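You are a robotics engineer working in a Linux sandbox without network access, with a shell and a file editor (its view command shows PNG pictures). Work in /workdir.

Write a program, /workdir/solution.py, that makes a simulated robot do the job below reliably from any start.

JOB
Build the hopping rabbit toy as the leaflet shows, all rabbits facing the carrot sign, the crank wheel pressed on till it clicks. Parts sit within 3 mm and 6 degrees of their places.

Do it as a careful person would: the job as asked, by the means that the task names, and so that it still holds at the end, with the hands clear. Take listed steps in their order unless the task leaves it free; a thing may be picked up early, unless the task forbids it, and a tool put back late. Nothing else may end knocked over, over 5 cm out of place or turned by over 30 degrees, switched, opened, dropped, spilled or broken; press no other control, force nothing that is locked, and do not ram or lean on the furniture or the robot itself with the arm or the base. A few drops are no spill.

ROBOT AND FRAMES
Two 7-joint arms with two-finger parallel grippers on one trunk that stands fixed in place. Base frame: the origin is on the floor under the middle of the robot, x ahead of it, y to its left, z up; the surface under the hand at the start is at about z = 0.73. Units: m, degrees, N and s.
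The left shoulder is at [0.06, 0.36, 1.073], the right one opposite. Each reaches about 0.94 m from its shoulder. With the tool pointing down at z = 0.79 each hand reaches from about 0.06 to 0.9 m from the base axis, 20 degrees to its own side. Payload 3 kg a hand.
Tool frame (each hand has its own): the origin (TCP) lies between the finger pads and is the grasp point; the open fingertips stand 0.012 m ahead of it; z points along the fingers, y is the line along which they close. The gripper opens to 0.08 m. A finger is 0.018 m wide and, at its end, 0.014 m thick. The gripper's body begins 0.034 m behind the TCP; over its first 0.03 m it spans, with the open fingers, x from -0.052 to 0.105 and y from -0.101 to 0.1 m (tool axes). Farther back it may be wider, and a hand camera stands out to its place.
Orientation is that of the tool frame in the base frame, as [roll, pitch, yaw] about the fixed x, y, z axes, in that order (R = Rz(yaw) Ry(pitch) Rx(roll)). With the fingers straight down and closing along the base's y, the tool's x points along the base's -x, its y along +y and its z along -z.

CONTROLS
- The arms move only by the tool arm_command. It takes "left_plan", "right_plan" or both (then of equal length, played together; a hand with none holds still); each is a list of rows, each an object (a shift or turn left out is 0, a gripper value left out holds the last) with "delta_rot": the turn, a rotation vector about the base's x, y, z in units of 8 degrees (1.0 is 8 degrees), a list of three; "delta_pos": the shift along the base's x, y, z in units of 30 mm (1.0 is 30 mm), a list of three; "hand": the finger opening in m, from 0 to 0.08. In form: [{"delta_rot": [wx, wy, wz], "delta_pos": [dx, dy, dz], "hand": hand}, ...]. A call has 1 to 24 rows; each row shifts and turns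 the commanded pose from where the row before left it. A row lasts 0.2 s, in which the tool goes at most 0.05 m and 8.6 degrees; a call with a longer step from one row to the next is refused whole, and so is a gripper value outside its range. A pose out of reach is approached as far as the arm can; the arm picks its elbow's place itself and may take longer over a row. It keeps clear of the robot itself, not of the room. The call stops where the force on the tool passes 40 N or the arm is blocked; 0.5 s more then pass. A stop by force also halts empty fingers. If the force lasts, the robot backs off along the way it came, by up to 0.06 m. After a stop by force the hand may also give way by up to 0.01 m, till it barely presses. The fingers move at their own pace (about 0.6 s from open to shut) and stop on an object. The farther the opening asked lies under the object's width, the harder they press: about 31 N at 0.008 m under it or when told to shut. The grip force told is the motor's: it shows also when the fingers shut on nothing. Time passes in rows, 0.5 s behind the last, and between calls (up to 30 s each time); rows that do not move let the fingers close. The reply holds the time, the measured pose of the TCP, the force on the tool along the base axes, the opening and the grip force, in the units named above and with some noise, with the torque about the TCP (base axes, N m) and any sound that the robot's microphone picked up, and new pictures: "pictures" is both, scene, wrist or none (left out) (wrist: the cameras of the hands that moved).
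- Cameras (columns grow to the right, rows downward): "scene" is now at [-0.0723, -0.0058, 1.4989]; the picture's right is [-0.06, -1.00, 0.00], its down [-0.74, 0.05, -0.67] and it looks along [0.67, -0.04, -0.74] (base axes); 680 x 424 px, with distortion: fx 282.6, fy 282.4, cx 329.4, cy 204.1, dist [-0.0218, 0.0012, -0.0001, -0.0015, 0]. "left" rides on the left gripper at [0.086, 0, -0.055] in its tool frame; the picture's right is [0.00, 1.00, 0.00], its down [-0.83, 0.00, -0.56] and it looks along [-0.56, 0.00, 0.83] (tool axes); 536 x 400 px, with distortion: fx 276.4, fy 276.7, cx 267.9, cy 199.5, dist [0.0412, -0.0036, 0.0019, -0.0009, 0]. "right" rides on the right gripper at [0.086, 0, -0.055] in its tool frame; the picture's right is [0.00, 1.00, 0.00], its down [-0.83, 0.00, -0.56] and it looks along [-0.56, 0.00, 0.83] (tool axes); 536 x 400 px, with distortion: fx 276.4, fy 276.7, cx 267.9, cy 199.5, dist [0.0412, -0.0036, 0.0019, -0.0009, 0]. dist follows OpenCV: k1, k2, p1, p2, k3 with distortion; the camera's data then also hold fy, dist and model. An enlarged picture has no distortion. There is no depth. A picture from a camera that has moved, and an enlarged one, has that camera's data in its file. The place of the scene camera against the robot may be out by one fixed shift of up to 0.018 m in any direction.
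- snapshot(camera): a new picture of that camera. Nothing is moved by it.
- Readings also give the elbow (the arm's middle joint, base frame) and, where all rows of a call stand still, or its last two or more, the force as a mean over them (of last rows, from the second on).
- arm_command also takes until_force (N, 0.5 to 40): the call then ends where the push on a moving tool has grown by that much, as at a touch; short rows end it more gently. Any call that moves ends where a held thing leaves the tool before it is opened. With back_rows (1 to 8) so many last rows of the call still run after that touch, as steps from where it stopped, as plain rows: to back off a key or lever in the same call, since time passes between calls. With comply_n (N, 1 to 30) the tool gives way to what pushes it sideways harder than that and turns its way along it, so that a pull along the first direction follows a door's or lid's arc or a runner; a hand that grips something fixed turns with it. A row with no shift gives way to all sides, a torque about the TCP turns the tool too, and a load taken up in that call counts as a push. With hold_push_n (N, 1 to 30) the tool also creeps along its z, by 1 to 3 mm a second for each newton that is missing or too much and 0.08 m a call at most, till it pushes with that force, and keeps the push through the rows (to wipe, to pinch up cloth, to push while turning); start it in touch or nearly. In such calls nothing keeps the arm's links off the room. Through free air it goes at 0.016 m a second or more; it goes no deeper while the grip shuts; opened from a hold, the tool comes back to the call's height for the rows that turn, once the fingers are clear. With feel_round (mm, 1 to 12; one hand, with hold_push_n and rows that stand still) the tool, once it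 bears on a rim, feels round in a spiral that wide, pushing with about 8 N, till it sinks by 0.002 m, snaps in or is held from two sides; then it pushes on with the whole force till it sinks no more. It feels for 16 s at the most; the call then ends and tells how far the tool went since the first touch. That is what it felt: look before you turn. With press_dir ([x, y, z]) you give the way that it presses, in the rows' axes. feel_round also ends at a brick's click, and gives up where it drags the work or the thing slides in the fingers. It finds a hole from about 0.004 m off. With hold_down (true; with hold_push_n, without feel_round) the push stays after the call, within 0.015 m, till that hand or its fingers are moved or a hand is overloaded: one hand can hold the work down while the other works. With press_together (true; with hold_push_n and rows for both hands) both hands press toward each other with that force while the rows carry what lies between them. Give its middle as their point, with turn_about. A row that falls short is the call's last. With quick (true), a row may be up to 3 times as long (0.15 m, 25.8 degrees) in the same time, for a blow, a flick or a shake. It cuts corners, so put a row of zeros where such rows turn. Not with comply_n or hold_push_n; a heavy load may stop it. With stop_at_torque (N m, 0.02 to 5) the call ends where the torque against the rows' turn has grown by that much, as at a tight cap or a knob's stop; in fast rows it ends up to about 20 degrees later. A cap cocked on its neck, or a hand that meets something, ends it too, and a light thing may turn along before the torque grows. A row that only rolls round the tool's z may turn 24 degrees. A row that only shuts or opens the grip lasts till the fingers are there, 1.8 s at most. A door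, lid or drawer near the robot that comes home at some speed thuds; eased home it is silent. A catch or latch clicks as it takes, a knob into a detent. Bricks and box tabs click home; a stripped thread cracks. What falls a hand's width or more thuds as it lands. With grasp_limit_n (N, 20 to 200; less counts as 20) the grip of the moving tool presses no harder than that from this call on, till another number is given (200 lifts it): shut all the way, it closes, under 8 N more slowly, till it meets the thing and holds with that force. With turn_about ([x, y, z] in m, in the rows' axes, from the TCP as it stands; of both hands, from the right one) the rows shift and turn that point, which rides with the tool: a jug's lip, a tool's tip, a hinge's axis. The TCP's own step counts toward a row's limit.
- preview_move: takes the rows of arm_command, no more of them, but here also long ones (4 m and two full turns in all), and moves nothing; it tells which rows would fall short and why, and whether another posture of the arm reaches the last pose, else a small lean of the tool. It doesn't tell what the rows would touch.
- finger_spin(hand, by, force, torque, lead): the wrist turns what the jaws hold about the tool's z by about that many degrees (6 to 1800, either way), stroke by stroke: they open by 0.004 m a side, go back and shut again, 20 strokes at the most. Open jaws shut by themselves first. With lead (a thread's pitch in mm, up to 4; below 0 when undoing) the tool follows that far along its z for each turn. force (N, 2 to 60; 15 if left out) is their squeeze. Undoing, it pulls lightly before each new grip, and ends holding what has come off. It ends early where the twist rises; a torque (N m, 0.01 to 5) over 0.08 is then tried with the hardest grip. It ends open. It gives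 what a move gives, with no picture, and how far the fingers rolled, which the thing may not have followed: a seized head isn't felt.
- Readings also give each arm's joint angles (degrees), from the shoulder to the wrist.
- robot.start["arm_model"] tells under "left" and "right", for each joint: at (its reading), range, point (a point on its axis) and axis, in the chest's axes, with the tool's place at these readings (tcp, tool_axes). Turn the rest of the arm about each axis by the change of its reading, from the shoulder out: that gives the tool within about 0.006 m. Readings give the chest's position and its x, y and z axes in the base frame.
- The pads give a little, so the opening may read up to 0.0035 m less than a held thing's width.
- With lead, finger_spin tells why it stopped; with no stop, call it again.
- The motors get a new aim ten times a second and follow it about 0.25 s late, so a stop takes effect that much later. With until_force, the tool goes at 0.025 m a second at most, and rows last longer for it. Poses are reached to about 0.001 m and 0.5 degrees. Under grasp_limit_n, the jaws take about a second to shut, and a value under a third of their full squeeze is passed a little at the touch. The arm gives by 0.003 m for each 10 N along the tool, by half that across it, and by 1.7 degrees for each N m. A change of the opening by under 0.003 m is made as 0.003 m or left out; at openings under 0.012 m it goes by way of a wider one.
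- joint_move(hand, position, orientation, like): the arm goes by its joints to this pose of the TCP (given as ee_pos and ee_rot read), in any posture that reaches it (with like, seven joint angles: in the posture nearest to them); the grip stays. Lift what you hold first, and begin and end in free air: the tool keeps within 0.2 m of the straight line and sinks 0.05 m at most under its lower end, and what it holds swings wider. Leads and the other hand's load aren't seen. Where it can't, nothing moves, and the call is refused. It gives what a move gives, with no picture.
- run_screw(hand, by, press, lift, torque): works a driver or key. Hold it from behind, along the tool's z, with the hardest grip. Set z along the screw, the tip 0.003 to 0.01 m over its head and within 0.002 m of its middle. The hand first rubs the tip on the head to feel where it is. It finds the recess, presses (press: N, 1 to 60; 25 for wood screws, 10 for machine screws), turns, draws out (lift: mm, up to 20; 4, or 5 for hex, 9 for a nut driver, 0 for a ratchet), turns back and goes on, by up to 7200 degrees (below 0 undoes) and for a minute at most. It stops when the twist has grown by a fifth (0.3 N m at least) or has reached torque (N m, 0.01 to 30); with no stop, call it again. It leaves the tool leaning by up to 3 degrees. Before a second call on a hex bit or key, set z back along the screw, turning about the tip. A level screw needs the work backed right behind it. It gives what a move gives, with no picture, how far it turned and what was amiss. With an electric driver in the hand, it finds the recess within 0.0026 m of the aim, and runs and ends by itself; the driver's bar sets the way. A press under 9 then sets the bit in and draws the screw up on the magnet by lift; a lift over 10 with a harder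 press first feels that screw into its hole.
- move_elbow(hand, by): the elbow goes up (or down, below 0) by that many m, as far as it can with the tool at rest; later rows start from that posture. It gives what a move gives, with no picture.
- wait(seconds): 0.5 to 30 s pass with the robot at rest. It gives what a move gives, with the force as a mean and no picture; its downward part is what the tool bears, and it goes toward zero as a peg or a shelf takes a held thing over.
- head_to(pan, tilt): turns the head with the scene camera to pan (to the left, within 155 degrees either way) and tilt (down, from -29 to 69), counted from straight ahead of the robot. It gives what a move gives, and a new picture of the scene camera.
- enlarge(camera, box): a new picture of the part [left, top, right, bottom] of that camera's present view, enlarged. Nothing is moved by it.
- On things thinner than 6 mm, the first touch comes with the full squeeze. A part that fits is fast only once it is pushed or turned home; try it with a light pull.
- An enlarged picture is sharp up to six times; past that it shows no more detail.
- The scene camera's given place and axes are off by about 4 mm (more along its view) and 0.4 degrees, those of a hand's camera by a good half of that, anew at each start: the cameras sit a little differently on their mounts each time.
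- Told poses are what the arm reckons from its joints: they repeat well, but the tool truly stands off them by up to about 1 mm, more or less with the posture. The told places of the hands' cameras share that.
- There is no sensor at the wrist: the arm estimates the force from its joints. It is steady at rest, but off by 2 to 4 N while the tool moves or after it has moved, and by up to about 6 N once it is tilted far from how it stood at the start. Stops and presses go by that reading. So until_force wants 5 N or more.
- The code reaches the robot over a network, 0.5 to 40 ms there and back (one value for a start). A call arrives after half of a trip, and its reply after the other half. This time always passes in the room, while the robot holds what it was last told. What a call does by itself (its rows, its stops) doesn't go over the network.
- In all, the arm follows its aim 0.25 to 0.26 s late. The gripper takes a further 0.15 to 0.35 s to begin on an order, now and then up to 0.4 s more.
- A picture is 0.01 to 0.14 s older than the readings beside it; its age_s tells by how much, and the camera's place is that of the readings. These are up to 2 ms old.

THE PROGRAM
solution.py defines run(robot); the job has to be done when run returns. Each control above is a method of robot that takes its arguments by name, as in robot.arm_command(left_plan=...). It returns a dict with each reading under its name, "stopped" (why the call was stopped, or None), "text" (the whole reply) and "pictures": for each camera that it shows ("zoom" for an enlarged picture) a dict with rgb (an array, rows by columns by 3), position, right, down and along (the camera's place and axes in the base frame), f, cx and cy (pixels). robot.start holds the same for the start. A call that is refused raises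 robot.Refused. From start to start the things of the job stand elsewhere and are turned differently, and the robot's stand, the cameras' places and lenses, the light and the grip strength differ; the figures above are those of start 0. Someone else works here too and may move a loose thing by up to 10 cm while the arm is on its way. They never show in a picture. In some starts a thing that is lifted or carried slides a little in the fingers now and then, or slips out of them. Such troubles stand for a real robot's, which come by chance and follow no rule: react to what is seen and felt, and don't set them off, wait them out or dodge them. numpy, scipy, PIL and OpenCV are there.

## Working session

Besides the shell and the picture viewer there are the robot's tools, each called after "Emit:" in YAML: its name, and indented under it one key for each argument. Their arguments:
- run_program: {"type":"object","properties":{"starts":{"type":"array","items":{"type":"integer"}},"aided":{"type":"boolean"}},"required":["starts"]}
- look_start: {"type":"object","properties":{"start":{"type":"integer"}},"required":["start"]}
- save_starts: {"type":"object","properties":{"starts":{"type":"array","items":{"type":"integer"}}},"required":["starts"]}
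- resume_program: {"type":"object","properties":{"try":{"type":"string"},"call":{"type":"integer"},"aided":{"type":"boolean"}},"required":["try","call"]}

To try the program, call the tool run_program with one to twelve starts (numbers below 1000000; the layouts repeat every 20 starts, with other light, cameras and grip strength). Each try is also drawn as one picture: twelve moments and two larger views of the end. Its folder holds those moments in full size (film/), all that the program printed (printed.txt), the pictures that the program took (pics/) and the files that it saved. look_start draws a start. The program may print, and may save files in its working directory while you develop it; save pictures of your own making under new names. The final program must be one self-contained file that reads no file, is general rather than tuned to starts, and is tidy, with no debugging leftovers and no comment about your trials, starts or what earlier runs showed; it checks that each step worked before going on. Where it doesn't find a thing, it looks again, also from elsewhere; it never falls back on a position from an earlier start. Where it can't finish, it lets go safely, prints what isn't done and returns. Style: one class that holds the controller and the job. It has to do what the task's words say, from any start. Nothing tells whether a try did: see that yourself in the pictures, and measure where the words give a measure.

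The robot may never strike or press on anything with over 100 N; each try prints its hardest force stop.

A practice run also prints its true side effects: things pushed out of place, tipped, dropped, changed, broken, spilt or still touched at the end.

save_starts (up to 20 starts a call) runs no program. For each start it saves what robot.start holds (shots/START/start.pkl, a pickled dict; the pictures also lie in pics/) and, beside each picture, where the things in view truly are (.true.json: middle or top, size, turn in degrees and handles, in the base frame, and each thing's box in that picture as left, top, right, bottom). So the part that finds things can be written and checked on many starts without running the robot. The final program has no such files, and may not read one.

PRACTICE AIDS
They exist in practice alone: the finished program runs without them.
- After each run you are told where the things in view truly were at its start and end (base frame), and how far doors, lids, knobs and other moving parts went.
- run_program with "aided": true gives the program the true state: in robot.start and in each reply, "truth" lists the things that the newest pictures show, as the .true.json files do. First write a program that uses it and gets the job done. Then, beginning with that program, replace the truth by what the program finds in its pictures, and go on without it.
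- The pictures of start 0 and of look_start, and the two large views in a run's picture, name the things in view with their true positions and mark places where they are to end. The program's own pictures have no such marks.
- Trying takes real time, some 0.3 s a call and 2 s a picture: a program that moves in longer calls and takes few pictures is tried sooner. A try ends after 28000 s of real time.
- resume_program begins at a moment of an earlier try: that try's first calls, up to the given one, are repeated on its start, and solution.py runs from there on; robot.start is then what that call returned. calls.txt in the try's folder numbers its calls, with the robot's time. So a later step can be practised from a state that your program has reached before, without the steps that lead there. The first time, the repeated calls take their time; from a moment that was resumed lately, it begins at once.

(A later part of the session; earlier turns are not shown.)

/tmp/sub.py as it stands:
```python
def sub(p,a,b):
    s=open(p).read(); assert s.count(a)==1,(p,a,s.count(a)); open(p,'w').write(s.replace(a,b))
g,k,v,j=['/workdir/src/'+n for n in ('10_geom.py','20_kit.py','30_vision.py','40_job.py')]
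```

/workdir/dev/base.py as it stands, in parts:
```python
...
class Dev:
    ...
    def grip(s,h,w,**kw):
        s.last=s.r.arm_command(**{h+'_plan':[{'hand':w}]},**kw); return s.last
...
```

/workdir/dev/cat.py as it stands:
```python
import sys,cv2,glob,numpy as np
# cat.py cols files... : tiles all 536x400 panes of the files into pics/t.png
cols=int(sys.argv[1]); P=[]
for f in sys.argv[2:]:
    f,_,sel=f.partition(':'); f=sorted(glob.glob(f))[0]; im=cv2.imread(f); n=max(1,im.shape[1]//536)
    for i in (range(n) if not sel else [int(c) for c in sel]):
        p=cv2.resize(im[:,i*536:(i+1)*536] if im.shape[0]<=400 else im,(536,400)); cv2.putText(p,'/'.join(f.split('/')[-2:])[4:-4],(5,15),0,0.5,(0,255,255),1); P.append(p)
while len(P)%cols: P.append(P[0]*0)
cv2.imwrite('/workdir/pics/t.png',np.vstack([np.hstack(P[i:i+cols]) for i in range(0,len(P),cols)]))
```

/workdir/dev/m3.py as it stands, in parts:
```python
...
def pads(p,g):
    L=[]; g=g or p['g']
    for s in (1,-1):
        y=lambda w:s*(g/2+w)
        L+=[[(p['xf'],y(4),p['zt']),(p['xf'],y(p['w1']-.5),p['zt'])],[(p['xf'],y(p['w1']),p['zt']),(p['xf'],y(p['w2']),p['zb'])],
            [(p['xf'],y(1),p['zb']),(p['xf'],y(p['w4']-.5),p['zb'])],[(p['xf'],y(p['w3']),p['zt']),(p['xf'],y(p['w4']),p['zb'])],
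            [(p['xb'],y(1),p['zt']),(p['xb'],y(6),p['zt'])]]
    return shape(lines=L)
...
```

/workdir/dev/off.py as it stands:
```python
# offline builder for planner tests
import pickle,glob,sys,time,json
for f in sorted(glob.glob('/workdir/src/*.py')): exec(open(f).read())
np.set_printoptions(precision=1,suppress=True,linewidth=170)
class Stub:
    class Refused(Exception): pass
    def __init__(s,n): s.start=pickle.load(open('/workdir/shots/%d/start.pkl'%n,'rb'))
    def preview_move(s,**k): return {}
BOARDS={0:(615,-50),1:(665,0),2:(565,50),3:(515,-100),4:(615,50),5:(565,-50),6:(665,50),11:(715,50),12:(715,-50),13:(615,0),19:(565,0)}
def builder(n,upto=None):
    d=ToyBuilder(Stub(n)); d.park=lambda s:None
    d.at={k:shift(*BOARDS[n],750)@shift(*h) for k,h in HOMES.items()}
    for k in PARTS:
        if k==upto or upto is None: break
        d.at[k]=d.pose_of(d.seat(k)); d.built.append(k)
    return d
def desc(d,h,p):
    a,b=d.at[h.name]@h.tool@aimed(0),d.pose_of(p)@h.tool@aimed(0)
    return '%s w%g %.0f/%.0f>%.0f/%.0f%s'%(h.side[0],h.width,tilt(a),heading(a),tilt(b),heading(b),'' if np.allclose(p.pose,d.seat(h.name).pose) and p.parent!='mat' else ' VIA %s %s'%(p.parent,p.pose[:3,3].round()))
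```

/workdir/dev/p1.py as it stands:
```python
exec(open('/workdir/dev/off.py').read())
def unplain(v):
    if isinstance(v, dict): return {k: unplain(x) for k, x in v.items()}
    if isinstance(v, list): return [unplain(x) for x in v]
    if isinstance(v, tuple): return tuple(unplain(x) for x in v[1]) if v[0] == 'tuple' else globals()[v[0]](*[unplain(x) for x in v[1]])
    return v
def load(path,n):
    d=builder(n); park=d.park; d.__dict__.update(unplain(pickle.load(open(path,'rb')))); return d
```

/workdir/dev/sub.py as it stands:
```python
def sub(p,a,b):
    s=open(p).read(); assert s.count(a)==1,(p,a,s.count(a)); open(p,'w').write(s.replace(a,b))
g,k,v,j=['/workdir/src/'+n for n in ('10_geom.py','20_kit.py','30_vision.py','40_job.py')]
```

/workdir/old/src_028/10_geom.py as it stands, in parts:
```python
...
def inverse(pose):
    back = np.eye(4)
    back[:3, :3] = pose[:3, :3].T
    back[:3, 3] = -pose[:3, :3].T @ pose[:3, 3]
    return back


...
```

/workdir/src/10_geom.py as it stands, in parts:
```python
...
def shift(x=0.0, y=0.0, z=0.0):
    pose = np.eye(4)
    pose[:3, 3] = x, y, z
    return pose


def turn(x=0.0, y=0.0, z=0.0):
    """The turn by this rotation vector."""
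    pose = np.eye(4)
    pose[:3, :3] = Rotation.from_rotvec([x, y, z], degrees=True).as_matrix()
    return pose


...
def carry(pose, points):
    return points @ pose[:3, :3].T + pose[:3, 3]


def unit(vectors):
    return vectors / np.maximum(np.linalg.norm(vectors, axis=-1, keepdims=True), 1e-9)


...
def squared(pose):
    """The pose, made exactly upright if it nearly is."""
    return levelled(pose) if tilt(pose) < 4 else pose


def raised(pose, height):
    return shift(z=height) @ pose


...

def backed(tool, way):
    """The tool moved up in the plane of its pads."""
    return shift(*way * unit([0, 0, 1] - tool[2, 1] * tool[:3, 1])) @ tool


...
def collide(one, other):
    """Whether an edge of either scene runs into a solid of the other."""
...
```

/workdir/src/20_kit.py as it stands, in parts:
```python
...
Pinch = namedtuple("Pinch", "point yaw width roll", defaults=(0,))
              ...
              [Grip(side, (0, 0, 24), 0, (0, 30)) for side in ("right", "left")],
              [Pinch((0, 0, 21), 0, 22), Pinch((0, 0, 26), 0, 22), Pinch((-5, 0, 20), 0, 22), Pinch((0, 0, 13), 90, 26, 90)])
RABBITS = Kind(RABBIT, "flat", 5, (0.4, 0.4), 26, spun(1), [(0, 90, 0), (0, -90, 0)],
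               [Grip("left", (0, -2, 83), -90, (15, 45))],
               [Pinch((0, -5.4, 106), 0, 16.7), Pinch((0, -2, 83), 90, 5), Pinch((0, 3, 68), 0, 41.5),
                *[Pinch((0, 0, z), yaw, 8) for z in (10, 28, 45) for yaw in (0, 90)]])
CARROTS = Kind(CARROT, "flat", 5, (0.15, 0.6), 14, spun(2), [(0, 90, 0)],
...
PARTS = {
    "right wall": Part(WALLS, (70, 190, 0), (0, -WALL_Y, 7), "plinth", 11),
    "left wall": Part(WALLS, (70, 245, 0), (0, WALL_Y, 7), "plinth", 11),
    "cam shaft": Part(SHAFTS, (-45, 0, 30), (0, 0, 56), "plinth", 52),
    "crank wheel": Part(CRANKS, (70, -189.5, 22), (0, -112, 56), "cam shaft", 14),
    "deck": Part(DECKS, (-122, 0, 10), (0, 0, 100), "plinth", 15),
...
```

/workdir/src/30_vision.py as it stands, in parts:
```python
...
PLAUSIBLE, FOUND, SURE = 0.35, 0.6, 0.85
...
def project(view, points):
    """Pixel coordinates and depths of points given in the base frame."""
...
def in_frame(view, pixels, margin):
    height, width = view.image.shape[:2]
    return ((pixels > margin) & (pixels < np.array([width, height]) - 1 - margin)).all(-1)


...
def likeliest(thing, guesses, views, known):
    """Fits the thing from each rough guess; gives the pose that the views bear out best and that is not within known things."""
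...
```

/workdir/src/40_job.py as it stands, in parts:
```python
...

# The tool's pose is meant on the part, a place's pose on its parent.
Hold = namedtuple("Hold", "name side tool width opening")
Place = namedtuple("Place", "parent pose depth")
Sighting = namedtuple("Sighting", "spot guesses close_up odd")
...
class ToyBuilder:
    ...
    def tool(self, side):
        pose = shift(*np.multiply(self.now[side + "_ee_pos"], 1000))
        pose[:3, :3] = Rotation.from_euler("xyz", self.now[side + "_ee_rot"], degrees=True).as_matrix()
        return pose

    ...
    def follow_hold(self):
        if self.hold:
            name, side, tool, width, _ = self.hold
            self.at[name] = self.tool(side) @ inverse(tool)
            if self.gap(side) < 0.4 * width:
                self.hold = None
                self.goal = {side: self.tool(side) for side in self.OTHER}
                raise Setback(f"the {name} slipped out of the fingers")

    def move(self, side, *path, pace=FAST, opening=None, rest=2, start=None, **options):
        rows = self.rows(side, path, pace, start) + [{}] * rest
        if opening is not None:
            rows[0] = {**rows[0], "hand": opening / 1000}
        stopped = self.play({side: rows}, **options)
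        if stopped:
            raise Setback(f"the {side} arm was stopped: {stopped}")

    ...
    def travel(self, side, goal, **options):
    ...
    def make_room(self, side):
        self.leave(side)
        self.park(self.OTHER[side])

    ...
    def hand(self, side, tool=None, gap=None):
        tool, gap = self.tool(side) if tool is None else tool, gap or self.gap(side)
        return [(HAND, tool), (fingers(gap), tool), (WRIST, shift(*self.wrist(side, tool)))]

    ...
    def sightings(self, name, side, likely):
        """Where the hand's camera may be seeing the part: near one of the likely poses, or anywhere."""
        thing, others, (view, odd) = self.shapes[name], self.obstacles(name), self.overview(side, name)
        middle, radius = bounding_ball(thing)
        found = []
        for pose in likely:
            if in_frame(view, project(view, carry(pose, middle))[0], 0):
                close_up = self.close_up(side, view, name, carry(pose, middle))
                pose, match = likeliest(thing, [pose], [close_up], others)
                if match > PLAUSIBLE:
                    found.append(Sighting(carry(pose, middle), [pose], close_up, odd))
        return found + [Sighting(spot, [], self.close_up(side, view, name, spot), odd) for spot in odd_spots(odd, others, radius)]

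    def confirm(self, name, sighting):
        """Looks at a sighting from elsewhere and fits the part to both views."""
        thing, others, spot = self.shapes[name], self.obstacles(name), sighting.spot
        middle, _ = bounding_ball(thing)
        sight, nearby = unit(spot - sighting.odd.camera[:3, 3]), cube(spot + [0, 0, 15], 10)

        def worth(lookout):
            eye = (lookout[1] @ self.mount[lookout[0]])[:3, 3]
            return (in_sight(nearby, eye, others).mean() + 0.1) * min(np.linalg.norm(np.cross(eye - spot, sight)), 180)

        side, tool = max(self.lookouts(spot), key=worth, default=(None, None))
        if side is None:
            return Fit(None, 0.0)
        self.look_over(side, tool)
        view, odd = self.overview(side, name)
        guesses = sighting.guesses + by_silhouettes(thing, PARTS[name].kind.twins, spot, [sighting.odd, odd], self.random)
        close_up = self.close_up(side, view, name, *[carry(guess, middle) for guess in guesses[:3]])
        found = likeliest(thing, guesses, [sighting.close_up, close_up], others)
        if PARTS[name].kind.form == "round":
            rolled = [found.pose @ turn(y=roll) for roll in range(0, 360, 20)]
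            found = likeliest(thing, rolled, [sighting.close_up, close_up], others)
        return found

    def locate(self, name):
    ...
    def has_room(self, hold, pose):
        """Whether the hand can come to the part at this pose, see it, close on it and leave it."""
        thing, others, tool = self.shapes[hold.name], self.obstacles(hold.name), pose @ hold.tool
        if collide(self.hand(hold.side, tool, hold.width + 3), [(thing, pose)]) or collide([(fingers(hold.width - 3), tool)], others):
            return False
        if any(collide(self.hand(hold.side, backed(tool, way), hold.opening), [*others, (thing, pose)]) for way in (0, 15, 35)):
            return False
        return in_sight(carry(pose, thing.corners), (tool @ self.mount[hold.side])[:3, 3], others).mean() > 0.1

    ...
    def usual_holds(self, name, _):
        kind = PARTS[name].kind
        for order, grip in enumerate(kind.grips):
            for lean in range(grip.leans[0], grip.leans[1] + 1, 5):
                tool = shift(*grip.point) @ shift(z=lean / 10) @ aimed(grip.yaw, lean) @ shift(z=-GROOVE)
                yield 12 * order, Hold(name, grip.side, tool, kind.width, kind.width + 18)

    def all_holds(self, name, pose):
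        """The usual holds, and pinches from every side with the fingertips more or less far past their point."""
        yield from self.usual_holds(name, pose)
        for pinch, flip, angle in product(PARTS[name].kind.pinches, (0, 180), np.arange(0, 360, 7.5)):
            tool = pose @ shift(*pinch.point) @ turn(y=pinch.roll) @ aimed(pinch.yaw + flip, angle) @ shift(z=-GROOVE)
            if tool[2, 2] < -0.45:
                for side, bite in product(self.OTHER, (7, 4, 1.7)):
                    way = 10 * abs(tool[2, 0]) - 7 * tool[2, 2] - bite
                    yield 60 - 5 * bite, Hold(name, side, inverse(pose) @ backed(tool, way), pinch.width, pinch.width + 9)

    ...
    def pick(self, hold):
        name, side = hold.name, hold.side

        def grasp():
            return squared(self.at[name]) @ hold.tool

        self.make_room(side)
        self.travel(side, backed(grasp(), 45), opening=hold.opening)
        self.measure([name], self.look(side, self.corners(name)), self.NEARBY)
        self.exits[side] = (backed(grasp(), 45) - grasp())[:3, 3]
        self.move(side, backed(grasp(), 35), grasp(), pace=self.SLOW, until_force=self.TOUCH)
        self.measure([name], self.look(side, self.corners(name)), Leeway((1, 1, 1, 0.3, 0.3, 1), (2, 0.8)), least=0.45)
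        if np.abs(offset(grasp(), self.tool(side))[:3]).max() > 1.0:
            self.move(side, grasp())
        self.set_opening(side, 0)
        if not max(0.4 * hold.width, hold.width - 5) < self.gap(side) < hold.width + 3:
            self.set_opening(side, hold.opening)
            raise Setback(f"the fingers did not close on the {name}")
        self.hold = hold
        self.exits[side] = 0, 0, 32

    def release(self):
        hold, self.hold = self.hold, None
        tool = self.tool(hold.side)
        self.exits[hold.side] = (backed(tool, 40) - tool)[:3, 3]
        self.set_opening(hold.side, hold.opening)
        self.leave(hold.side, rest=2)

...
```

View /workdir/pics/t.png

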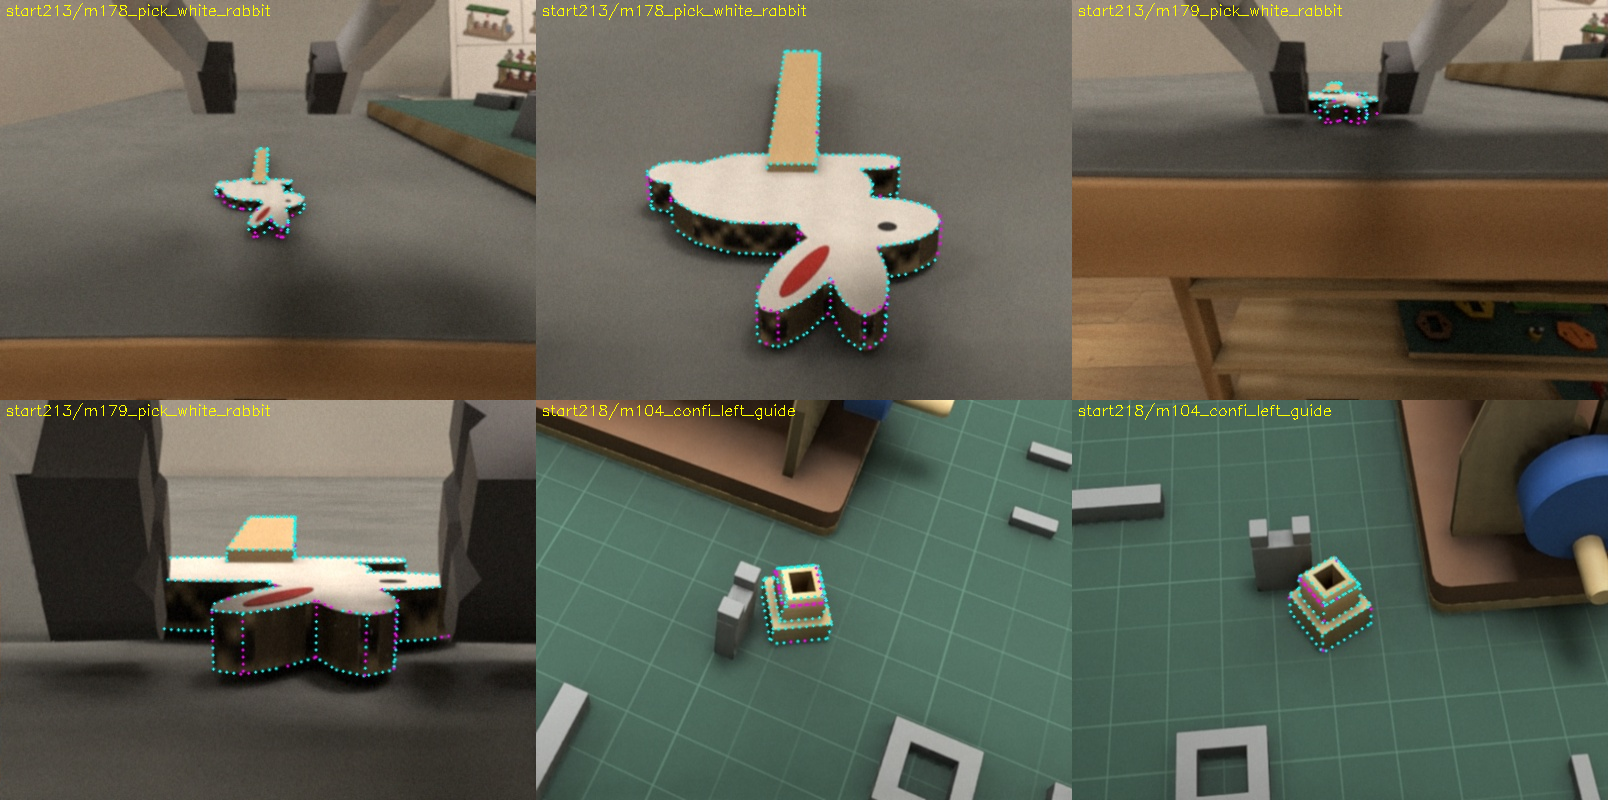

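```bash
cd /workdir; dev/lg 047_start218 170 | sed -n '/PLAN middle guide left w 22 tcp \[-10.4/,/RESULT middle/p' | grep -v 'move c' | cut -c1-140; cat dev/p10.py; cat dev/p4.py; python dev/cat.py 3 'runs/047_start218/m222_*' 'runs/047_start218/m232_confi*' 'runs/047_start218/m231_*'
```

```text
 PLAN middle guide left w 22 tcp [-10.4 0. 28.9] lean/yaw 53 0 -> 38 0 to deck [0. 12. -4.] 17.6s
 v211 c631 pick middle guide +0 moved [-1.38 -0.33 1.01 0.14 -0.05 0.08] match 0.76 true [0.3 -0.4 1.6]
 v212 c634 pick middle guide +0 moved [0.1 0.14 -0.45 0.02 -0.05 0.07] match 0.77 true [-0.2 -0.3 1.5]
 v213 c639 measure_place deck +0 moved [2.78 0.55 -1.52 -0.03 -0.33 -0.04] match 0.90 true [1.4 0.9 -1.4]
 v213 c639 measure_held middle guide +0 moved [2.07 -0.06 -0.35 -0.13 -0.84 -0.01] match 0.61 true [0.5 0.6 -0.7]
 v214 c642 measure_place deck +0 moved [1.16 0.7 0.38 0.02 0.09 0.01] match 0.91 true [2.6 1.6 -1.]
 v214 c642 measure_held middle guide +0 moved [0.14 -0.04 -0.02 -0.14 0.34 0.01] match 0.91 true [0. 0.7 0.1]
 v215 c645 measure_held middle guide +0 moved [0.85 0.02 0.44 0.02 -2.91 -0.01] match 0.80 true [-0.4 0.8 -0.2]
 PECK middle guide False
 v216 c648 measure_place deck +0 moved [-0.04 -0.18 0.09 0. 0.08 0.01] match 0.90 true [2.6 2.4 -0.9]
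 v216 c648 measure_held middle guide +0 moved [-0.6 0. -0.87 -0.07 5.77 0.01] match 0.82 true [2. 1. -0.8]
 v217 c651 measure_held middle guide +0 moved [-0. 0.01 -0.06 0.01 0.04 -0.02] match 0.78 true [1.6 0.8 -0.5]
 PECK middle guide False
 v218 c654 measure_place deck +0 moved [-0.12 -0.05 0.11 -0.07 0.09 -0.12] match 0.91 true [2.5 2.4 -0.8]
 v218 c654 measure_held middle guide +0 moved [-0.28 -0. 0.09 0.04 -0.09 -0.03] match 0.82 true [1. 0.3 -1.1]
 v219 c659 measure_held middle guide +0 moved [3.03 0.05 1.14 0. -6.06 -0.02] match 0.88 true [1.6 0.8 1.1]
 PECK middle guide False
 v220 c662 measure_place deck +0 moved [0.27 0.34 -0.06 0.02 0.02 0.05] match 0.90 true [2.7 2.7 -0.8]
 v220 c662 measure_held middle guide +0 moved [-1.92 -0.05 0.1 0.02 0.5 -0.06] match 0.79 true [-0.2 0.7 0.2]
 v221 c665 measure_held middle guide +0 moved [0.22 0.04 -0.08 -0.03 0.03 0.01] match 0.89 true [0.6 0.4 0.2]
 PECK middle guide True
 v222 c671 check middle guide +0 moved [-2.91 -0.12 -0.65 0.28 0.68 0.47] match 0.98 true [-0.8 0.4 -0.2]
PRINT the middle guide does not sit right; trying again
== RECOVER middle guide 1 call 671
 v223 c674 resurvey mat +6 moved [0.08 0.02 -0.12 -0.01 0.01 0.04] match 0.88 true None
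 v223 c674 resurvey plinth +5 moved [-3.6 -1.41 0.43 -0.05 0.12 0.29] match 0.82 true [-0.4 1.3 -0.4]
 v224 c677 set_right mat +12 moved [0.14 -0.43 0.56 0.07 -0.01 -0.12] match 0.88 true None
 SIGHT v224 middle guide right 9.9s [62. 10. 109.]* [62. 10. 109.]* [76. 26. 109.] [87. -113. 110.] [207. 77. 34.]
 v231 c692 set_right mat +12 moved [0.29 -0.48 -0.04 -0.1 0. -0.05] match 0.87 true None
 CONFIRM v232 middle guide 16.1s match 0.35 [59.24 7.68 98.41 -0.04 -0.15 -0.35] true [-2.6 -4.1 2.]
 v233 c696 set_right mat +12 moved [0.28 -0.52 -0.03 -0.1 0.01 -0.07] match 0.87 true None
 CONFIRM v234 middle guide 16.6s match 0.35 [59.18 7.73 98.41 -0.15 -0.29 -0.5] true [-2.7 -4. 2.]
 v235 c700 set_right mat +12 moved [0.13 -0.47 0.23 -0.12 0.01 -0.09] match 0.87 true None
 CONFIRM v236 middle guide 17.6s match 0.23 [52.55 -0.17 122.52 -116.64 -28.96 -61.96] true [0. -0.5 6.2]
 v237 c705 set_right mat +12 moved [0.83 -0.21 0.28 0.01 -0.06 -0.11] match 0.89 true None
 CONFIRM v238 middle guide 16.7s match 0.04 [98.42 -116.01 80.5 -54.16 55.23 154.3] true [28. -117.8 -18.8]
 v239 c710 set_right mat +12 moved [0.19 -0.51 0.62 -0.08 0.09 -0.12] match 0.91 true None
 CONFIRM v240 middle guide 22.3s match 0.21 [68.64 -9.47 120.92 -78.8 40.34 76.47] true [0.5 -8. 14.8]
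 v241 c714 set_right mat +12 moved [1.6 -0.49 0.79 -0.04 0.04 -0.09] match 0.74 true None
 SIGHT v241 middle guide left 1.4s
 v242 c717 set_right mat +12 moved [-0.7 0.21 0.63 0.07 0. -0.01] match 0.78 true None
 SIGHT v242 middle guide right 3.1s
 v244 c721 set_right mat +12 moved [0.66 -0.21 0.26 0.03 -0.06 -0.03] match 0.87 true None
 SIGHT v244 middle guide right 9.7s [60. 12. 110.]* [60. 12. 110.]* [73. 13. 109.] [277. 131. -20.] [32. -111. 100.]
 v251 c736 set_right mat +12 moved [0.56 -0.32 -0.14 -0.05 0. -0.13] match 0.92 true None
 CONFIRM v252 middle guide 18.8s match 0.61 [60.94 12.35 96.21 0.62 -0.91 -89.7] true [-1.2 0.6 -0.2]
RESULT middle guide ok dropped 265s
# planner coverage on random lying poses: args seed, seconds
exec(open('/workdir/dev/off.py').read())
rng=np.random.default_rng(int(sys.argv[1])); T=time.time()
RESTS={'wall':[(90,0,0)],'wheel':[(-90,0,0),(125,0,0),(0,0,0)],'guide':[(0,90,0),(0,90,0),(0,180,0)],'rabbit':[(0,90,0),(0,-90,0)],'sign':[(0,90,0)]}
names=[n for n in PARTS if n.split()[-1] in RESTS]
def case():
    name=names[rng.integers(len(names))]; n=list(BOARDS)[rng.integers(len(BOARDS))]; d=builder(n,name); R=RESTS[name.split()[-1]]; thing=d.shapes[name]; mid=bounding_ball(thing)[0]
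    home,seat=d.at[name][:3,3],d.pose_of(d.seat(name))[:3,3]
    while True:
        c=home+(seat-home)*rng.uniform(0,1)**3+rng.normal(0,40,3)
        p=resting(thing,shift(*c)@turn(z=rng.uniform(0,360))@turn(*R[rng.integers(len(R))])@shift(*-mid),750)
        rel=carry(inverse(d.at['mat'])@p,mid)
        if abs(rel[0])<150 and abs(rel[1])<340 and not collide([(thing,raised(p,0.5))],d.around(name)) and not inside(carry(raised(p,.5),filling(thing,100)),d.around(name)).any(): break
    d.at[name]=p; return d,name,n,rel
if __name__=='__main__':
  while time.time()-T<float(sys.argv[2]):
    d,name,n,rel=case(); p=d.at[name]; t=time.time(); d.travel=d.move=lambda *a,**k:None
    try: r='ok '+desc(d,*d.plan(name))
    except Setback as e:
        r='PUSH' if (d.at[name]!=p).any() else 'NONE'; pickle.dump((name,n,p),open('/tmp/case_%s_%s_%d.pkl'%(r,name.split()[-1],rel[1]),'wb'))
    print(r[:4].strip(),name,'L%d'%n,rel.round(),'%.0fs'%(time.time()-t),r[3:],flush=True)
# planner on the found poses of the drop dataset; args: layouts
exec(open('/workdir/dev/off.py').read())
F=pickle.load(open('/workdir/dev/founds.pkl','rb'))
cases=[]
for r,v in F.items():
    for name,(k,pose) in v.items():
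        if pose is None: continue
        D=pickle.load(open('/workdir/runs/%s/drop_%d.pkl'%(r,k),'rb'))
        cases.append((name,r[-2:]+':%d'%k,inverse(D['at']['mat'])@pose))
cases.sort(key=lambda c:list(PARTS).index(c[0]))
if __name__=='__main__':
  L=[int(a) for a in sys.argv[1].split(',')]
  for name,tag,rel in cases:
    if len(sys.argv)>2 and sys.argv[2] not in name: continue
    out=[]
    for n in L:
        d=builder(n,name); d.at[name]=max((d.at['mat']@rel@t for t in PARTS[name].kind.twins),key=lambda p:np.trace(p[:3,:3]))
        if name=='cam shaft': d.unroll_shaft()
        t=time.time()
        try: h,p=d.plan(name); out.append(desc(d,h,p))
        except Setback as e: out.append('NONE')
        out[-1]+=' %.0fs'%(time.time()-t)
    c=carry(rel,SHAPES[name].corners); 
    print(name,tag,'mid',((c.min(0)+c.max(0))/2-[*HOMES[name][:2],0]).round(),'low %.0f'%c[:,2].min(),'z',rel[2,:3].round(2).tolist(),'|',' | '.join(out),flush=True)
```

View /workdir/pics/t.png

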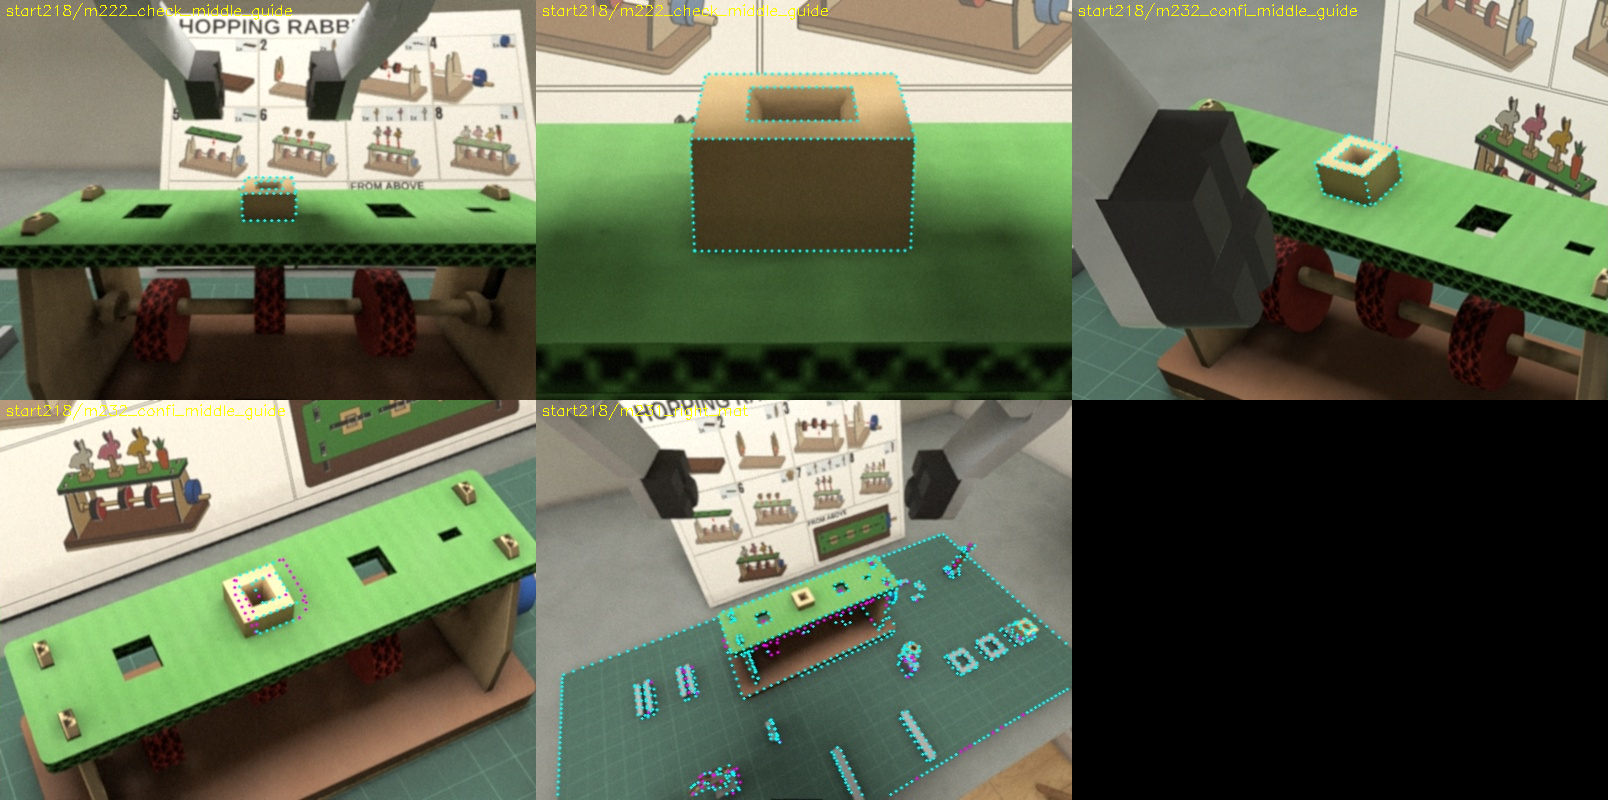

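```bash
cd /workdir; python - <<'E'
exec(open('/workdir/dev/sub.py').read())
sub(j,'''        found = likeliest(thing, guesses, [sighting.close_up, close_up], others)
        if PARTS[name].kind.form == "round":
            rolled = [found.pose @ turn(y=roll) for roll in range(0, 360, 20)]
            found = likeliest(thing, rolled, [sighting.close_up, close_up], others)
        return found
''','''        best = likeliest(thing, guesses, [sighting.close_up, close_up], others).pose
        guesses = [shift(*way * sight) @ best for way in (0, -4, 4, -8, 8)]
        if PARTS[name].kind.form == "round":
            guesses += [best @ turn(y=roll) for roll in range(20, 360, 20)]
        return likeliest(thing, guesses, [sighting.close_up, close_up], others)
''')
sub(j,'''        for pose in likely:
            if in_frame(view, project(view, carry(pose, middle))[0], 0):
                close_up = self.close_up(side, view, name, carry(pose, middle))
                pose, match = likeliest(thing, [pose], [close_up], others)
                if match > PLAUSIBLE:
                    found.append(Sighting(carry(pose, middle), [pose], close_up, odd))
''','''        for guess in likely:
            if in_frame(view, project(view, carry(guess, middle))[0], 0):
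                close_up = self.close_up(side, view, name, carry(guess, middle))
                pose, match = likeliest(thing, [guess], [close_up], others)
                if match > PLAUSIBLE:
                    found.append(Sighting(carry(pose, middle), [pose, guess], close_up, odd))
''')
sub(k,'''              [Pinch((0, 0, 21), 0, 22), Pinch((0, 0, 26), 0, 22), Pinch((-5, 0, 20), 0, 22), Pinch((0, 0, 13), 90, 26, 90)])''',
'''              [Pinch((0, 0, 21), 0, 22), Pinch((0, 0, 26), 0, 22), Pinch((-5, 0, 20), 0, 22), Pinch((0, 0, 7), 0, 16),
               Pinch((0, 0, 13), 90, 26, 90)])''')
sub(k,'''               [Pinch((0, -5.4, 106), 0, 16.7), Pinch((0, -2, 83), 90, 5), Pinch((0, 3, 68), 0, 41.5),
                *[Pinch((0, 0, z), yaw, 8) for z in (10, 28, 45) for yaw in (0, 90)]])''',
'''               [Pinch((0, -2, 83), 90, 5), *[Pinch((0, 0, z), yaw, 8) for z in (45, 28, 10) for yaw in (0, 90)],
                Pinch((0, 3, 68), 0, 41.5)])''')
E
cat dev/p8.py; sed -i 's/^names=\[n for n in PARTS if n.split()\[-1\] in RESTS\]/names=[n for n in PARTS if n.split()[-1] in (sys.argv[3].split(",") if len(sys.argv)>3 else RESTS)]/' dev/p10.py
(OMP_NUM_THREADS=1 timeout 500 python dev/p10.py 1 420 guide > /tmp/pa.txt 2>&1) & OMP_NUM_THREADS=1 timeout 500 python dev/p10.py 2 420 rabbit > /tmp/pb.txt 2>&1; wait; cat /tmp/pa.txt /tmp/pb.txt | cut -c1-110
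```

```text
# why no hold in a saved state: args state, layout, name
exec(open('/workdir/dev/p1.py').read())
from collections import Counter
def why(d,name):
    pose=squared(d.at[name]); C=Counter(); ok=[]; thing=d.shapes[name]
    for cost,h,start in d.within_reach(d.all_holds,name,pose):
        tool=start@h.tool
        if collide(d.hand(h.side,tool,h.width+3),[(thing,start)]): C['self']+=1; continue
        hit=[(n,i) for n,o in [('table',(TABLE,d.at['mat'])),('leaf',(LEAFLET,d.at['mat'])),*[(k,(d.shapes[k],d.at[k])) for k in d.at]] for i in range(3) if any(collide([d.hand(h.side,backed(tool,w),h.opening)[i]],[o]) for w in (0,15,35))]
        if hit: C['+'.join('%s/%s'%(n,'HFW'[i]) for n,i in hit)]+=1; continue
        if not d.has_room(h,start): C['sight']+=1; continue
        ok.append('%s w%g %.0f/%.0f'%(h.side[0],h.width,tilt(tool@aimed(0)),heading(tool@aimed(0))))
    print(name,offset(pose,d.at['mat']),C.most_common(12),len(ok),ok[::max(1,len(ok)//6)])
if __name__=='__main__':
    d=load(sys.argv[1],int(sys.argv[2])); why(d,sys.argv[3])
ok l middle guide L5 [ -47. -211.   13.] 10s l w16 30/14>45/-135 VIA mat [-40. 490.  -3.]
ok l right guide L3 [ -26. -147.   13.] 11s l w16 37/-35>38/-135 VIA mat [-40. 490.  -3.]
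ok l left guide L5 [-26. -27.  11.] 13s l w22 15/-14>15/0 VIA mat [-40. 490.  -9.]
ok l left guide L11 [ -66. -137.   11.] 9s l w22 0/42>0/45 VIA mat [-40. 490.  -9.]
ok l middle guide L5 [ -14. -155.   13.] 16s l w22 22/-15>53/-135 VIA mat [-40. 490.  -3.]
ok l middle guide L0 [-39. -88.  11.] 6s l w22 0/29>0/0 VIA mat [-40. 490.  -9.]
ok l right guide L11 [ -32. -137.   13.] 15s l w16 45/-128>30/-0 VIA mat [-40. 490.  -3.]
ok l left guide L11 [ -21. -196.   13.] 15s l w16 30/32>45/-135 VIA mat [-40. 490.  -3.]
ok r right guide L0 [-120. -268.   11.] 17s r w22 45/-48>45/-0 VIA mat [ -70. -295.    0.]
ok l middle guide L0 [ -27. -202.   13.] 12s l w22 22/-13>53/-135 VIA mat [-40. 490.  -3.]
ok l left guide L1 [ -33. -169.   13.] 11s l w22 30/9>45/-135 VIA mat [-40. 490.  -3.]
ok l left guide L0 [-115. -175.   13.] 19s l w22 45/45>45/-135 VIA mat [-40. 490.  -9.]
ok l right guide L6 [ -37. -190.   13.] 13s l w16 45/-133>30/0 VIA mat [-40. 490.  -3.]
ok r middle guide L0 [ -21. -233.   11.] 9s r w22 30/-21>60/0 VIA mat [ -70. -240.    0.]
PUSH right guide L2 [  33. -145.   11.] 18s H
ok l middle guide L2 [-100. -170.   13.] 13s l w22 45/-19>45/-135 VIA mat [-40. 490.  -9.]
ok r middle guide L4 [  -9. -170.   11.] 13s r w22 30/14>60/-0 VIA mat [ -70. -240.    0.]
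ok l right guide L0 [-115. -291.   11.] 19s l w22 52/104>37/0
ok l left guide L12 [-96. -91.  13.] 21s l w22 38/67>37/0 VIA mat [-40. 490.  -3.]
ok l left guide L1 [-111. -183.   11.] 19s l w22 45/48>45/0 VIA mat [ -70. -185.    0.]
NONE middle guide L5 [ -5. -97.  11.] 26s E
ok r right guide L1 [ -99. -260.   11.] 8s r w22 45/42>45/0 VIA mat [ -70. -295.    0.]
ok l left guide L6 [-18. -43.  13.] 9s l w22 30/-31>45/-135 VIA mat [-40. 490.  -3.]
ok l right guide L0 [-126. -304.   13.] 11s l w22 45/-54>45/-135 VIA mat [-40. 490.  -9.]
ok r right guide L4 [ -59. -325.   11.] 10s r w22 45/-0>45/0 VIA mat [ -70. -295.    0.]
ok l middle guide L4 [-137. -184.   13.] 19s l w22 45/17>45/-135 VIA mat [-40. 490.  -9.]
ok r middle guide L0 [ -32. -265.   11.] 9s r w22 37/-80>53/0 VIA mat [ -70. -240.    0.]
ok r right guide L19 [ -37. -229.   11.] 13s r w22 45/-62>45/0 VIA mat [ -70. -295.    0.]
ok l left guide L12 [ -15. -143.   11.] 8s l w22 37/16>53/-135 VIA mat [-40. 490. -20.]
ok l left guide L4 [-137. -206.   11.] 23s l w22 60/129>30/-0
ok l right guide L6 [ -28. -327.   13.] 10s l w22 30/-42>45/-135 VIA mat [-40. 490.  -3.]
NONE white rabbit L2 [-83.  70.   4.] 34s E
NONE yellow rabbit L13 [-13. 203.   4.] 43s E
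PUSH pink rabbit L0 [-144.  285.    4.] 46s H
PUSH white rabbit L3 [-23. 259.   4.] 34s H
NONE pink rabbit L2 [-13. 183.   4.] 42s E
PUSH yellow rabbit L12 [-129.  294.    4.] 46s H
PUSH yellow rabbit L0 [-29. 314.   4.] 53s H
NONE pink rabbit L4 [-66. 287.   4.] 17s E
PUSH white rabbit L11 [-105.  150.    4.] 26s H
PUSH white rabbit L11 [-114.  135.    4.] 34s H
PUSH white rabbit L12 [-58. 130.   4.] 28s H
PUSH white rabbit L19 [-141.  214.    4.] 42s H
```

```bash
cd /workdir; grep -n 'backed\|Hold(\|= self.hold$\|\*_ = self.hold' src/*.py dev/hook.py | cut -c1-190; python - <<'E'
exec(open('/workdir/dev/sub.py').read())
sub(g,'''def backed(tool, way):
    """The tool moved up in the plane of its pads."""
    return shift(*way * unit([0, 0, 1] - tool[2, 1] * tool[:3, 1])) @ tool
''','''def backed(tool, way, straight=False):
    """The tool moved straight back along itself, or else up in the plane of its pads."""
    return shift(*way * unit(-tool[:3, 2] if straight else [0, 0, 1] - tool[2, 1] * tool[:3, 1])) @ tool
''')
sub(j,'''# The tool's pose is meant on the part, a place's pose on its parent.
Hold = namedtuple("Hold", "name side tool width opening")''','''# The tool's pose is meant on the part, a place's pose on its parent.
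Hold = namedtuple("Hold", "name side tool width opening straight")''')
sub(j,'name, side, tool, width, _ = self.hold','name, side, tool, width, *_ = self.hold')
sub(j,'''        if any(collide(self.hand(hold.side, backed(tool, way), hold.opening), [*others, (thing, pose)]) for way in (0, 15, 35)):
            return False
''','''        way_out = [raised(backed(tool, way, hold.straight), rise) for way, rise in ((0, 0), (15, 0), (35, 0), (35, 40))]
        if any(collide(self.hand(hold.side, each, hold.opening), [*others, (thing, pose)]) for each in way_out):
            return False
''')
sub(j,'Hold(name, grip.side, tool, kind.width, kind.width + 18)','Hold(name, grip.side, tool, kind.width, kind.width + 18, False)')
sub(j,'''                    yield 60 - 5 * bite, Hold(name, side, inverse(pose) @ backed(tool, way), pinch.width, pinch.width + 9)''',
'''                    yield 60 - 5 * bite, Hold(name, side, inverse(pose) @ backed(tool, way), pinch.width, pinch.width + 9, True)''')
sub(j,'''        def grasp():
            return squared(self.at[name]) @ hold.tool

        self.make_room(side)
        self.travel(side, backed(grasp(), 45), opening=hold.opening)
''','''        def grasp(back=0):
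            return backed(squared(self.at[name]) @ hold.tool, back, hold.straight)

        self.make_room(side)
        self.travel(side, grasp(45), opening=hold.opening)
''')
sub(j,'''(backed(grasp(), 45) - grasp())[:3, 3]
        self.move(side, backed(grasp(), 35), grasp(),''','''(grasp(45) - grasp())[:3, 3]
        self.move(side, grasp(35), grasp(),''')
sub(j,'(backed(tool, 40) - tool)','(backed(tool, 40, hold.straight) - tool)')
E
sed -i 's/backed(tool,w)/backed(tool,w,True)/' dev/p8.py
(OMP_NUM_THREADS=1 timeout 500 python dev/p10.py 3 400 rabbit > /tmp/pa.txt 2>&1) & OMP_NUM_THREADS=1 timeout 500 python dev/p10.py 2 400 rabbit > /tmp/pb.txt 2>&1; wait; cat /tmp/pa.txt /tmp/pb.txt | cut -c1-110
```

```text
src/10_geom.py:90:def backed(tool, way):
src/40_job.py:91:            name, side, tool, width, _ = self.hold
src/40_job.py:326:        name, side, before, *_ = self.hold
src/40_job.py:515:        if any(collide(self.hand(hold.side, backed(tool, way), hold.opening), [*others, (thing, pose)]) for way in (0, 15, 35)):
src/40_job.py:534:                yield 12 * order, Hold(name, grip.side, tool, kind.width, kind.width + 18)
src/40_job.py:544:                    yield 60 - 5 * bite, Hold(name, side, inverse(pose) @ backed(tool, way), pinch.width, pinch.width + 9)
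src/40_job.py:633:        self.travel(side, backed(grasp(), 45), opening=hold.opening)
src/40_job.py:635:        self.exits[side] = (backed(grasp(), 45) - grasp())[:3, 3]
src/40_job.py:636:        self.move(side, backed(grasp(), 35), grasp(), pace=self.SLOW, until_force=self.TOUCH)
src/40_job.py:650:        self.exits[hold.side] = (backed(tool, 40) - tool)[:3, 3]
ok l white rabbit L0 [-60. 122.   4.] 4s l w41.5 30/75>60/-0
ok l pink rabbit L6 [-12. 209.   4.] 5s l w8 0/-89>0/-0 VIA mat [-40. 490. -16.]
ok l pink rabbit L19 [-127.  171.    4.] 3s l w8 30/19>60/-0 VIA mat [-70. 242.   0.]
ok l pink rabbit L0 [-111.  297.    4.] 4s l w8 30/107>60/0 VIA mat [-70. 242.   0.]
ok l pink rabbit L5 [-22. 196.   4.] 2s l w8 15/-2>15/-135 VIA mat [-40. 490. -16.]
ok l yellow rabbit L19 [-16. 259.   4.] 6s l w8 0/-119>0/0 VIA mat [-40. 490. -16.]
ok l white rabbit L19 [-83. 204.   4.] 4s l w8 0/3>0/-0 VIA mat [-40. 490. -16.]
ok l yellow rabbit L1 [ 19. 231.   4.] 1s l w8 15/-2>15/-135 VIA mat [-40. 490. -16.]
ok l white rabbit L3 [-94. 119.   4.] 3s l w8 0/-7>0/-135 VIA mat [-40. 490. -16.]
NONE yellow rabbit L2 [-40. 179.   4.] 14s E
ok l yellow rabbit L11 [-119.  338.    4.] 4s l w8 45/-94>45/0 VIA mat [-70. 314.   0.]
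NONE yellow rabbit L4 [ -1. 213.   4.] 5s E
NONE pink rabbit L12 [-98. 160.   4.] 26s E
ok l white rabbit L19 [-119.  181.    4.] 5s l w8 30/43>60/-0 VIA mat [-70. 170.   0.]
ok l pink rabbit L19 [-89. 279.   4.] 3s l w41.5 30/1>60/-0 VIA mat [-70. 242.   0.]
ok l pink rabbit L4 [ -3. 196.   4.] 2s l w41.5 23/41>22/-135 VIA mat [-40. 490. -16.]
NONE yellow rabbit L0 [-10. 211.   4.] 16s E
ok l yellow rabbit L19 [ -6. 242.   4.] 2s l w8 0/44>0/0 VIA mat [-40. 490. -16.]
ok l white rabbit L2 [-43. 180.   4.] 3s l w41.5 37/69>53/-0
ok l yellow rabbit L13 [ -5. 200.   4.] 3s l w8 0/-46>0/-135 VIA mat [-40. 490. -16.]
ok l yellow rabbit L2 [-25. 331.   4.] 5s l w8 30/87>60/0 VIA mat [-70. 314.   0.]
PUSH yellow rabbit L11 [-39. 283.   4.] 2s H
NONE pink rabbit L11 [-19. 207.   4.] 5s E
PUSH white rabbit L3 [-21. 207.   4.] 48s H
ok l yellow rabbit L2 [ 35. 320.   4.] 4s l w41.5 30/-45>60/0
PUSH white rabbit L12 [-106.  196.    4.] 40s H
ok l pink rabbit L1 [ -9. 232.   4.] 2s l w41.5 0/20>0/0 VIA mat [-40. 490. -16.]
NONE yellow rabbit L4 [ -9. 179.   4.] 15s E
ok l yellow rabbit L4 [-147.  269.    4.] 5s l w8 0/-63>0/-0 VIA mat [-40. 490. -16.]
NONE pink rabbit L19 [-11. 149.   4.] 11s E
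ok l white rabbit L6 [ -7. 224.   4.] 4s l w41.5 37/58>52/0
PUSH white rabbit L3 [-57. 145.   4.] 2s H
PUSH yellow rabbit L0 [-17. 303.   4.] 3s H
ok l pink rabbit L0 [-119.  173.    4.] 7s l w8 0/54>0/0 VIA mat [-40. 490. -16.]
ok l pink rabbit L6 [-140.  222.    4.] 3s l w41.5 60/-131>30/-0 VIA left guide [  0.   0. -27.]
ok l white rabbit L1 [-122.  139.    4.] 8s l w41.5 30/-84>60/-0
NONE yellow rabbit L1 [-43. 311.   4.] 5s E
NONE yellow rabbit L6 [-16.  -4.   4.] 22s E
NONE yellow rabbit L11 [-94. 305.   4.] 1s E
ok l yellow rabbit L6 [-84. 144.   4.] 2s l w41.5 30/21>60/0 VIA mat [-70. 314.   0.]
NONE yellow rabbit L11 [-54. 191.   4.] 2s E
ok l pink rabbit L5 [ -7. 192.   4.] 3s l w41.5 8/-43>8/-135 VIA mat [-40. 490. -16.]
ok l pink rabbit L19 [-17. 210.   4.] 3s l w8 30/-94>60/-0 VIA mat [-70. 242.   0.]
ok l yellow rabbit L4 [ 17. 317.   4.] 3s l w41.5 60/89>30/0
ok l yellow rabbit L11 [-131.  297.    4.] 4s l w8 0/-45>0/-0 VIA mat [-40. 490. -16.]
ok l pink rabbit L19 [-107.  239.    4.] 1s l w41.5 45/38>45/0 VIA mat [-70. 242.   0.]
ok l yellow rabbit L4 [-118.  211.    4.] 4s l w8 0/-1>0/-0 VIA mat [-40. 490. -16.]
NONE yellow rabbit L1 [-18. 158.   4.] 15s E
NONE yellow rabbit L4 [-57.  46.   4.] 20s E
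ok l yellow rabbit L1 [-50. 190.   4.] 1s l w8 30/-18>30/-135 VIA mat [-40. 490. -16.]
NONE yellow rabbit L0 [  7. 177.   4.] 5s E
PUSH white rabbit L5 [-15. 191.   4.] 32s H
NONE white rabbit L2 [-83.  70.   4.] 43s E
ok l yellow rabbit L13 [-13. 203.   4.] 3s l w8 15/-114>15/0 VIA mat [-40. 490. -16.]
ok l pink rabbit L0 [-144.  285.    4.] 4s l w8 0/-16>0/-135 VIA mat [-40. 490. -16.]
PUSH white rabbit L3 [-23. 259.   4.] 36s H
ok l pink rabbit L2 [-13. 183.   4.] 2s l w41.5 0/-26>0/-0 VIA mat [-40. 490. -16.]
ok l yellow rabbit L12 [-129.  294.    4.] 4s l w8 0/-14>0/0 VIA mat [-40. 490. -16.]
ok l yellow rabbit L0 [-29. 314.   4.] 3s l w8 0/-75>0/0 VIA mat [-40. 490. -16.]
ok l pink rabbit L4 [-66. 287.   4.] 1s l w8 0/-34>0/-0 VIA mat [-40. 490. -16.]
ok l white rabbit L11 [-105.  150.    4.] 2s l w41.5 45/-111>45/-0
ok l white rabbit L11 [-114.  135.    4.] 6s l w8 30/-76>60/0 VIA mat [-70. 170.   0.]
PUSH white rabbit L12 [-58. 130.   4.] 23s H
ok l white rabbit L19 [-141.  214.    4.] 5s l w8 30/16>60/-0 VIA mat [-70. 170.   0.]
PUSH white rabbit L6 [-120.  106.    4.] 36s H
PUSH white rabbit L1 [-103.  120.    4.] 28s H
ok l pink rabbit L3 [-57.  68.   4.] 2s l w41.5 30/8>30/-135 VIA mat [-40. 490. -16.]
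ok l yellow rabbit L4 [-79. 339.   4.] 1s l w8 37/39>37/-0 VIA mat [-40. 490. -16.]
ok l yellow rabbit L4 [  4. 289.   4.] 3s l w41.5 30/-67>60/0 VIA mat [-70. 314.   0.]
ok l yellow rabbit L19 [-49.  69.   4.] 3s l w8 0/20>0/-0 VIA mat [-40. 490. -16.]
ok l pink rabbit L6 [-20. 206.   4.] 3s l w41.5 37/51>53/-0 VIA left guide [  0.   0. -27.]
NONE yellow rabbit L4 [-37. 239.   4.] 14s E
ok l white rabbit L4 [ -8. 209.   4.] 4s l w41.5 30/63>60/-0
PUSH white rabbit L11 [-78. 148.   4.] 26s H
PUSH white rabbit L0 [-44. 188.   4.] 25s H
ok l yellow rabbit L3 [  4. 286.   4.] 2s l w41.5 15/32>15/-135 VIA mat [-40. 490. -16.]
ok l yellow rabbit L11 [-76. 281.   4.] 1s l w8 0/-21>0/-135 VIA mat [-40. 490. -16.]
ok l white rabbit L1 [-100.  109.    4.] 4s l w41.5 30/-103>60/-0
PUSH white rabbit L0 [-35. 223.   4.] 36s H
ok l yellow rabbit L2 [-130.  249.    4.] 3s l w8 0/37>0/-135 VIA mat [-40. 490. -16.]
ok l pink rabbit L1 [-40. 291.   4.] 3s l w8 0/25>0/-135 VIA mat [-40. 490. -16.]
ok l pink rabbit L3 [-15. 202.   4.] 2s l w41.5 8/-3>8/-0 VIA mat [-40. 490. -16.]
ok l white rabbit L4 [-15. 165.   4.] 5s l w8 0/-95>0/0 VIA mat [-40. 490. -16.]
ok l pink rabbit L6 [-51. 149.   4.] 2s l w8 15/-131>15/-0 VIA mat [-40. 490. -16.]
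ok l white rabbit L4 [-52. 139.   4.] 2s l w8 0/13>0/-135 VIA mat [-40. 490. -16.]
ok l pink rabbit L2 [-32. 237.   4.] 3s l w8 8/-77>8/0 VIA mat [-40. 490. -16.]
ok l yellow rabbit L5 [ 18. 307.   4.] 7s l w41.5 60/63>30/0
ok l white rabbit L11 [-115.  132.    4.] 3s l w41.5 45/-1>45/0 VIA mat [-70. 170.   0.]
ok l white rabbit L12 [-115.  106.    4.] 6s l w8 30/43>60/0 VIA mat [-70. 170.   0.]
ok l yellow rabbit L2 [-58. 285.   4.] 2s l w8 0/1>0/-135 VIA mat [-40. 490. -16.]
ok l pink rabbit L3 [-127.  240.    4.] 4s l w8 0/42>0/-0 VIA mat [-40. 490. -16.]
PUSH white rabbit L5 [-22. 191.   4.] 37s H
```

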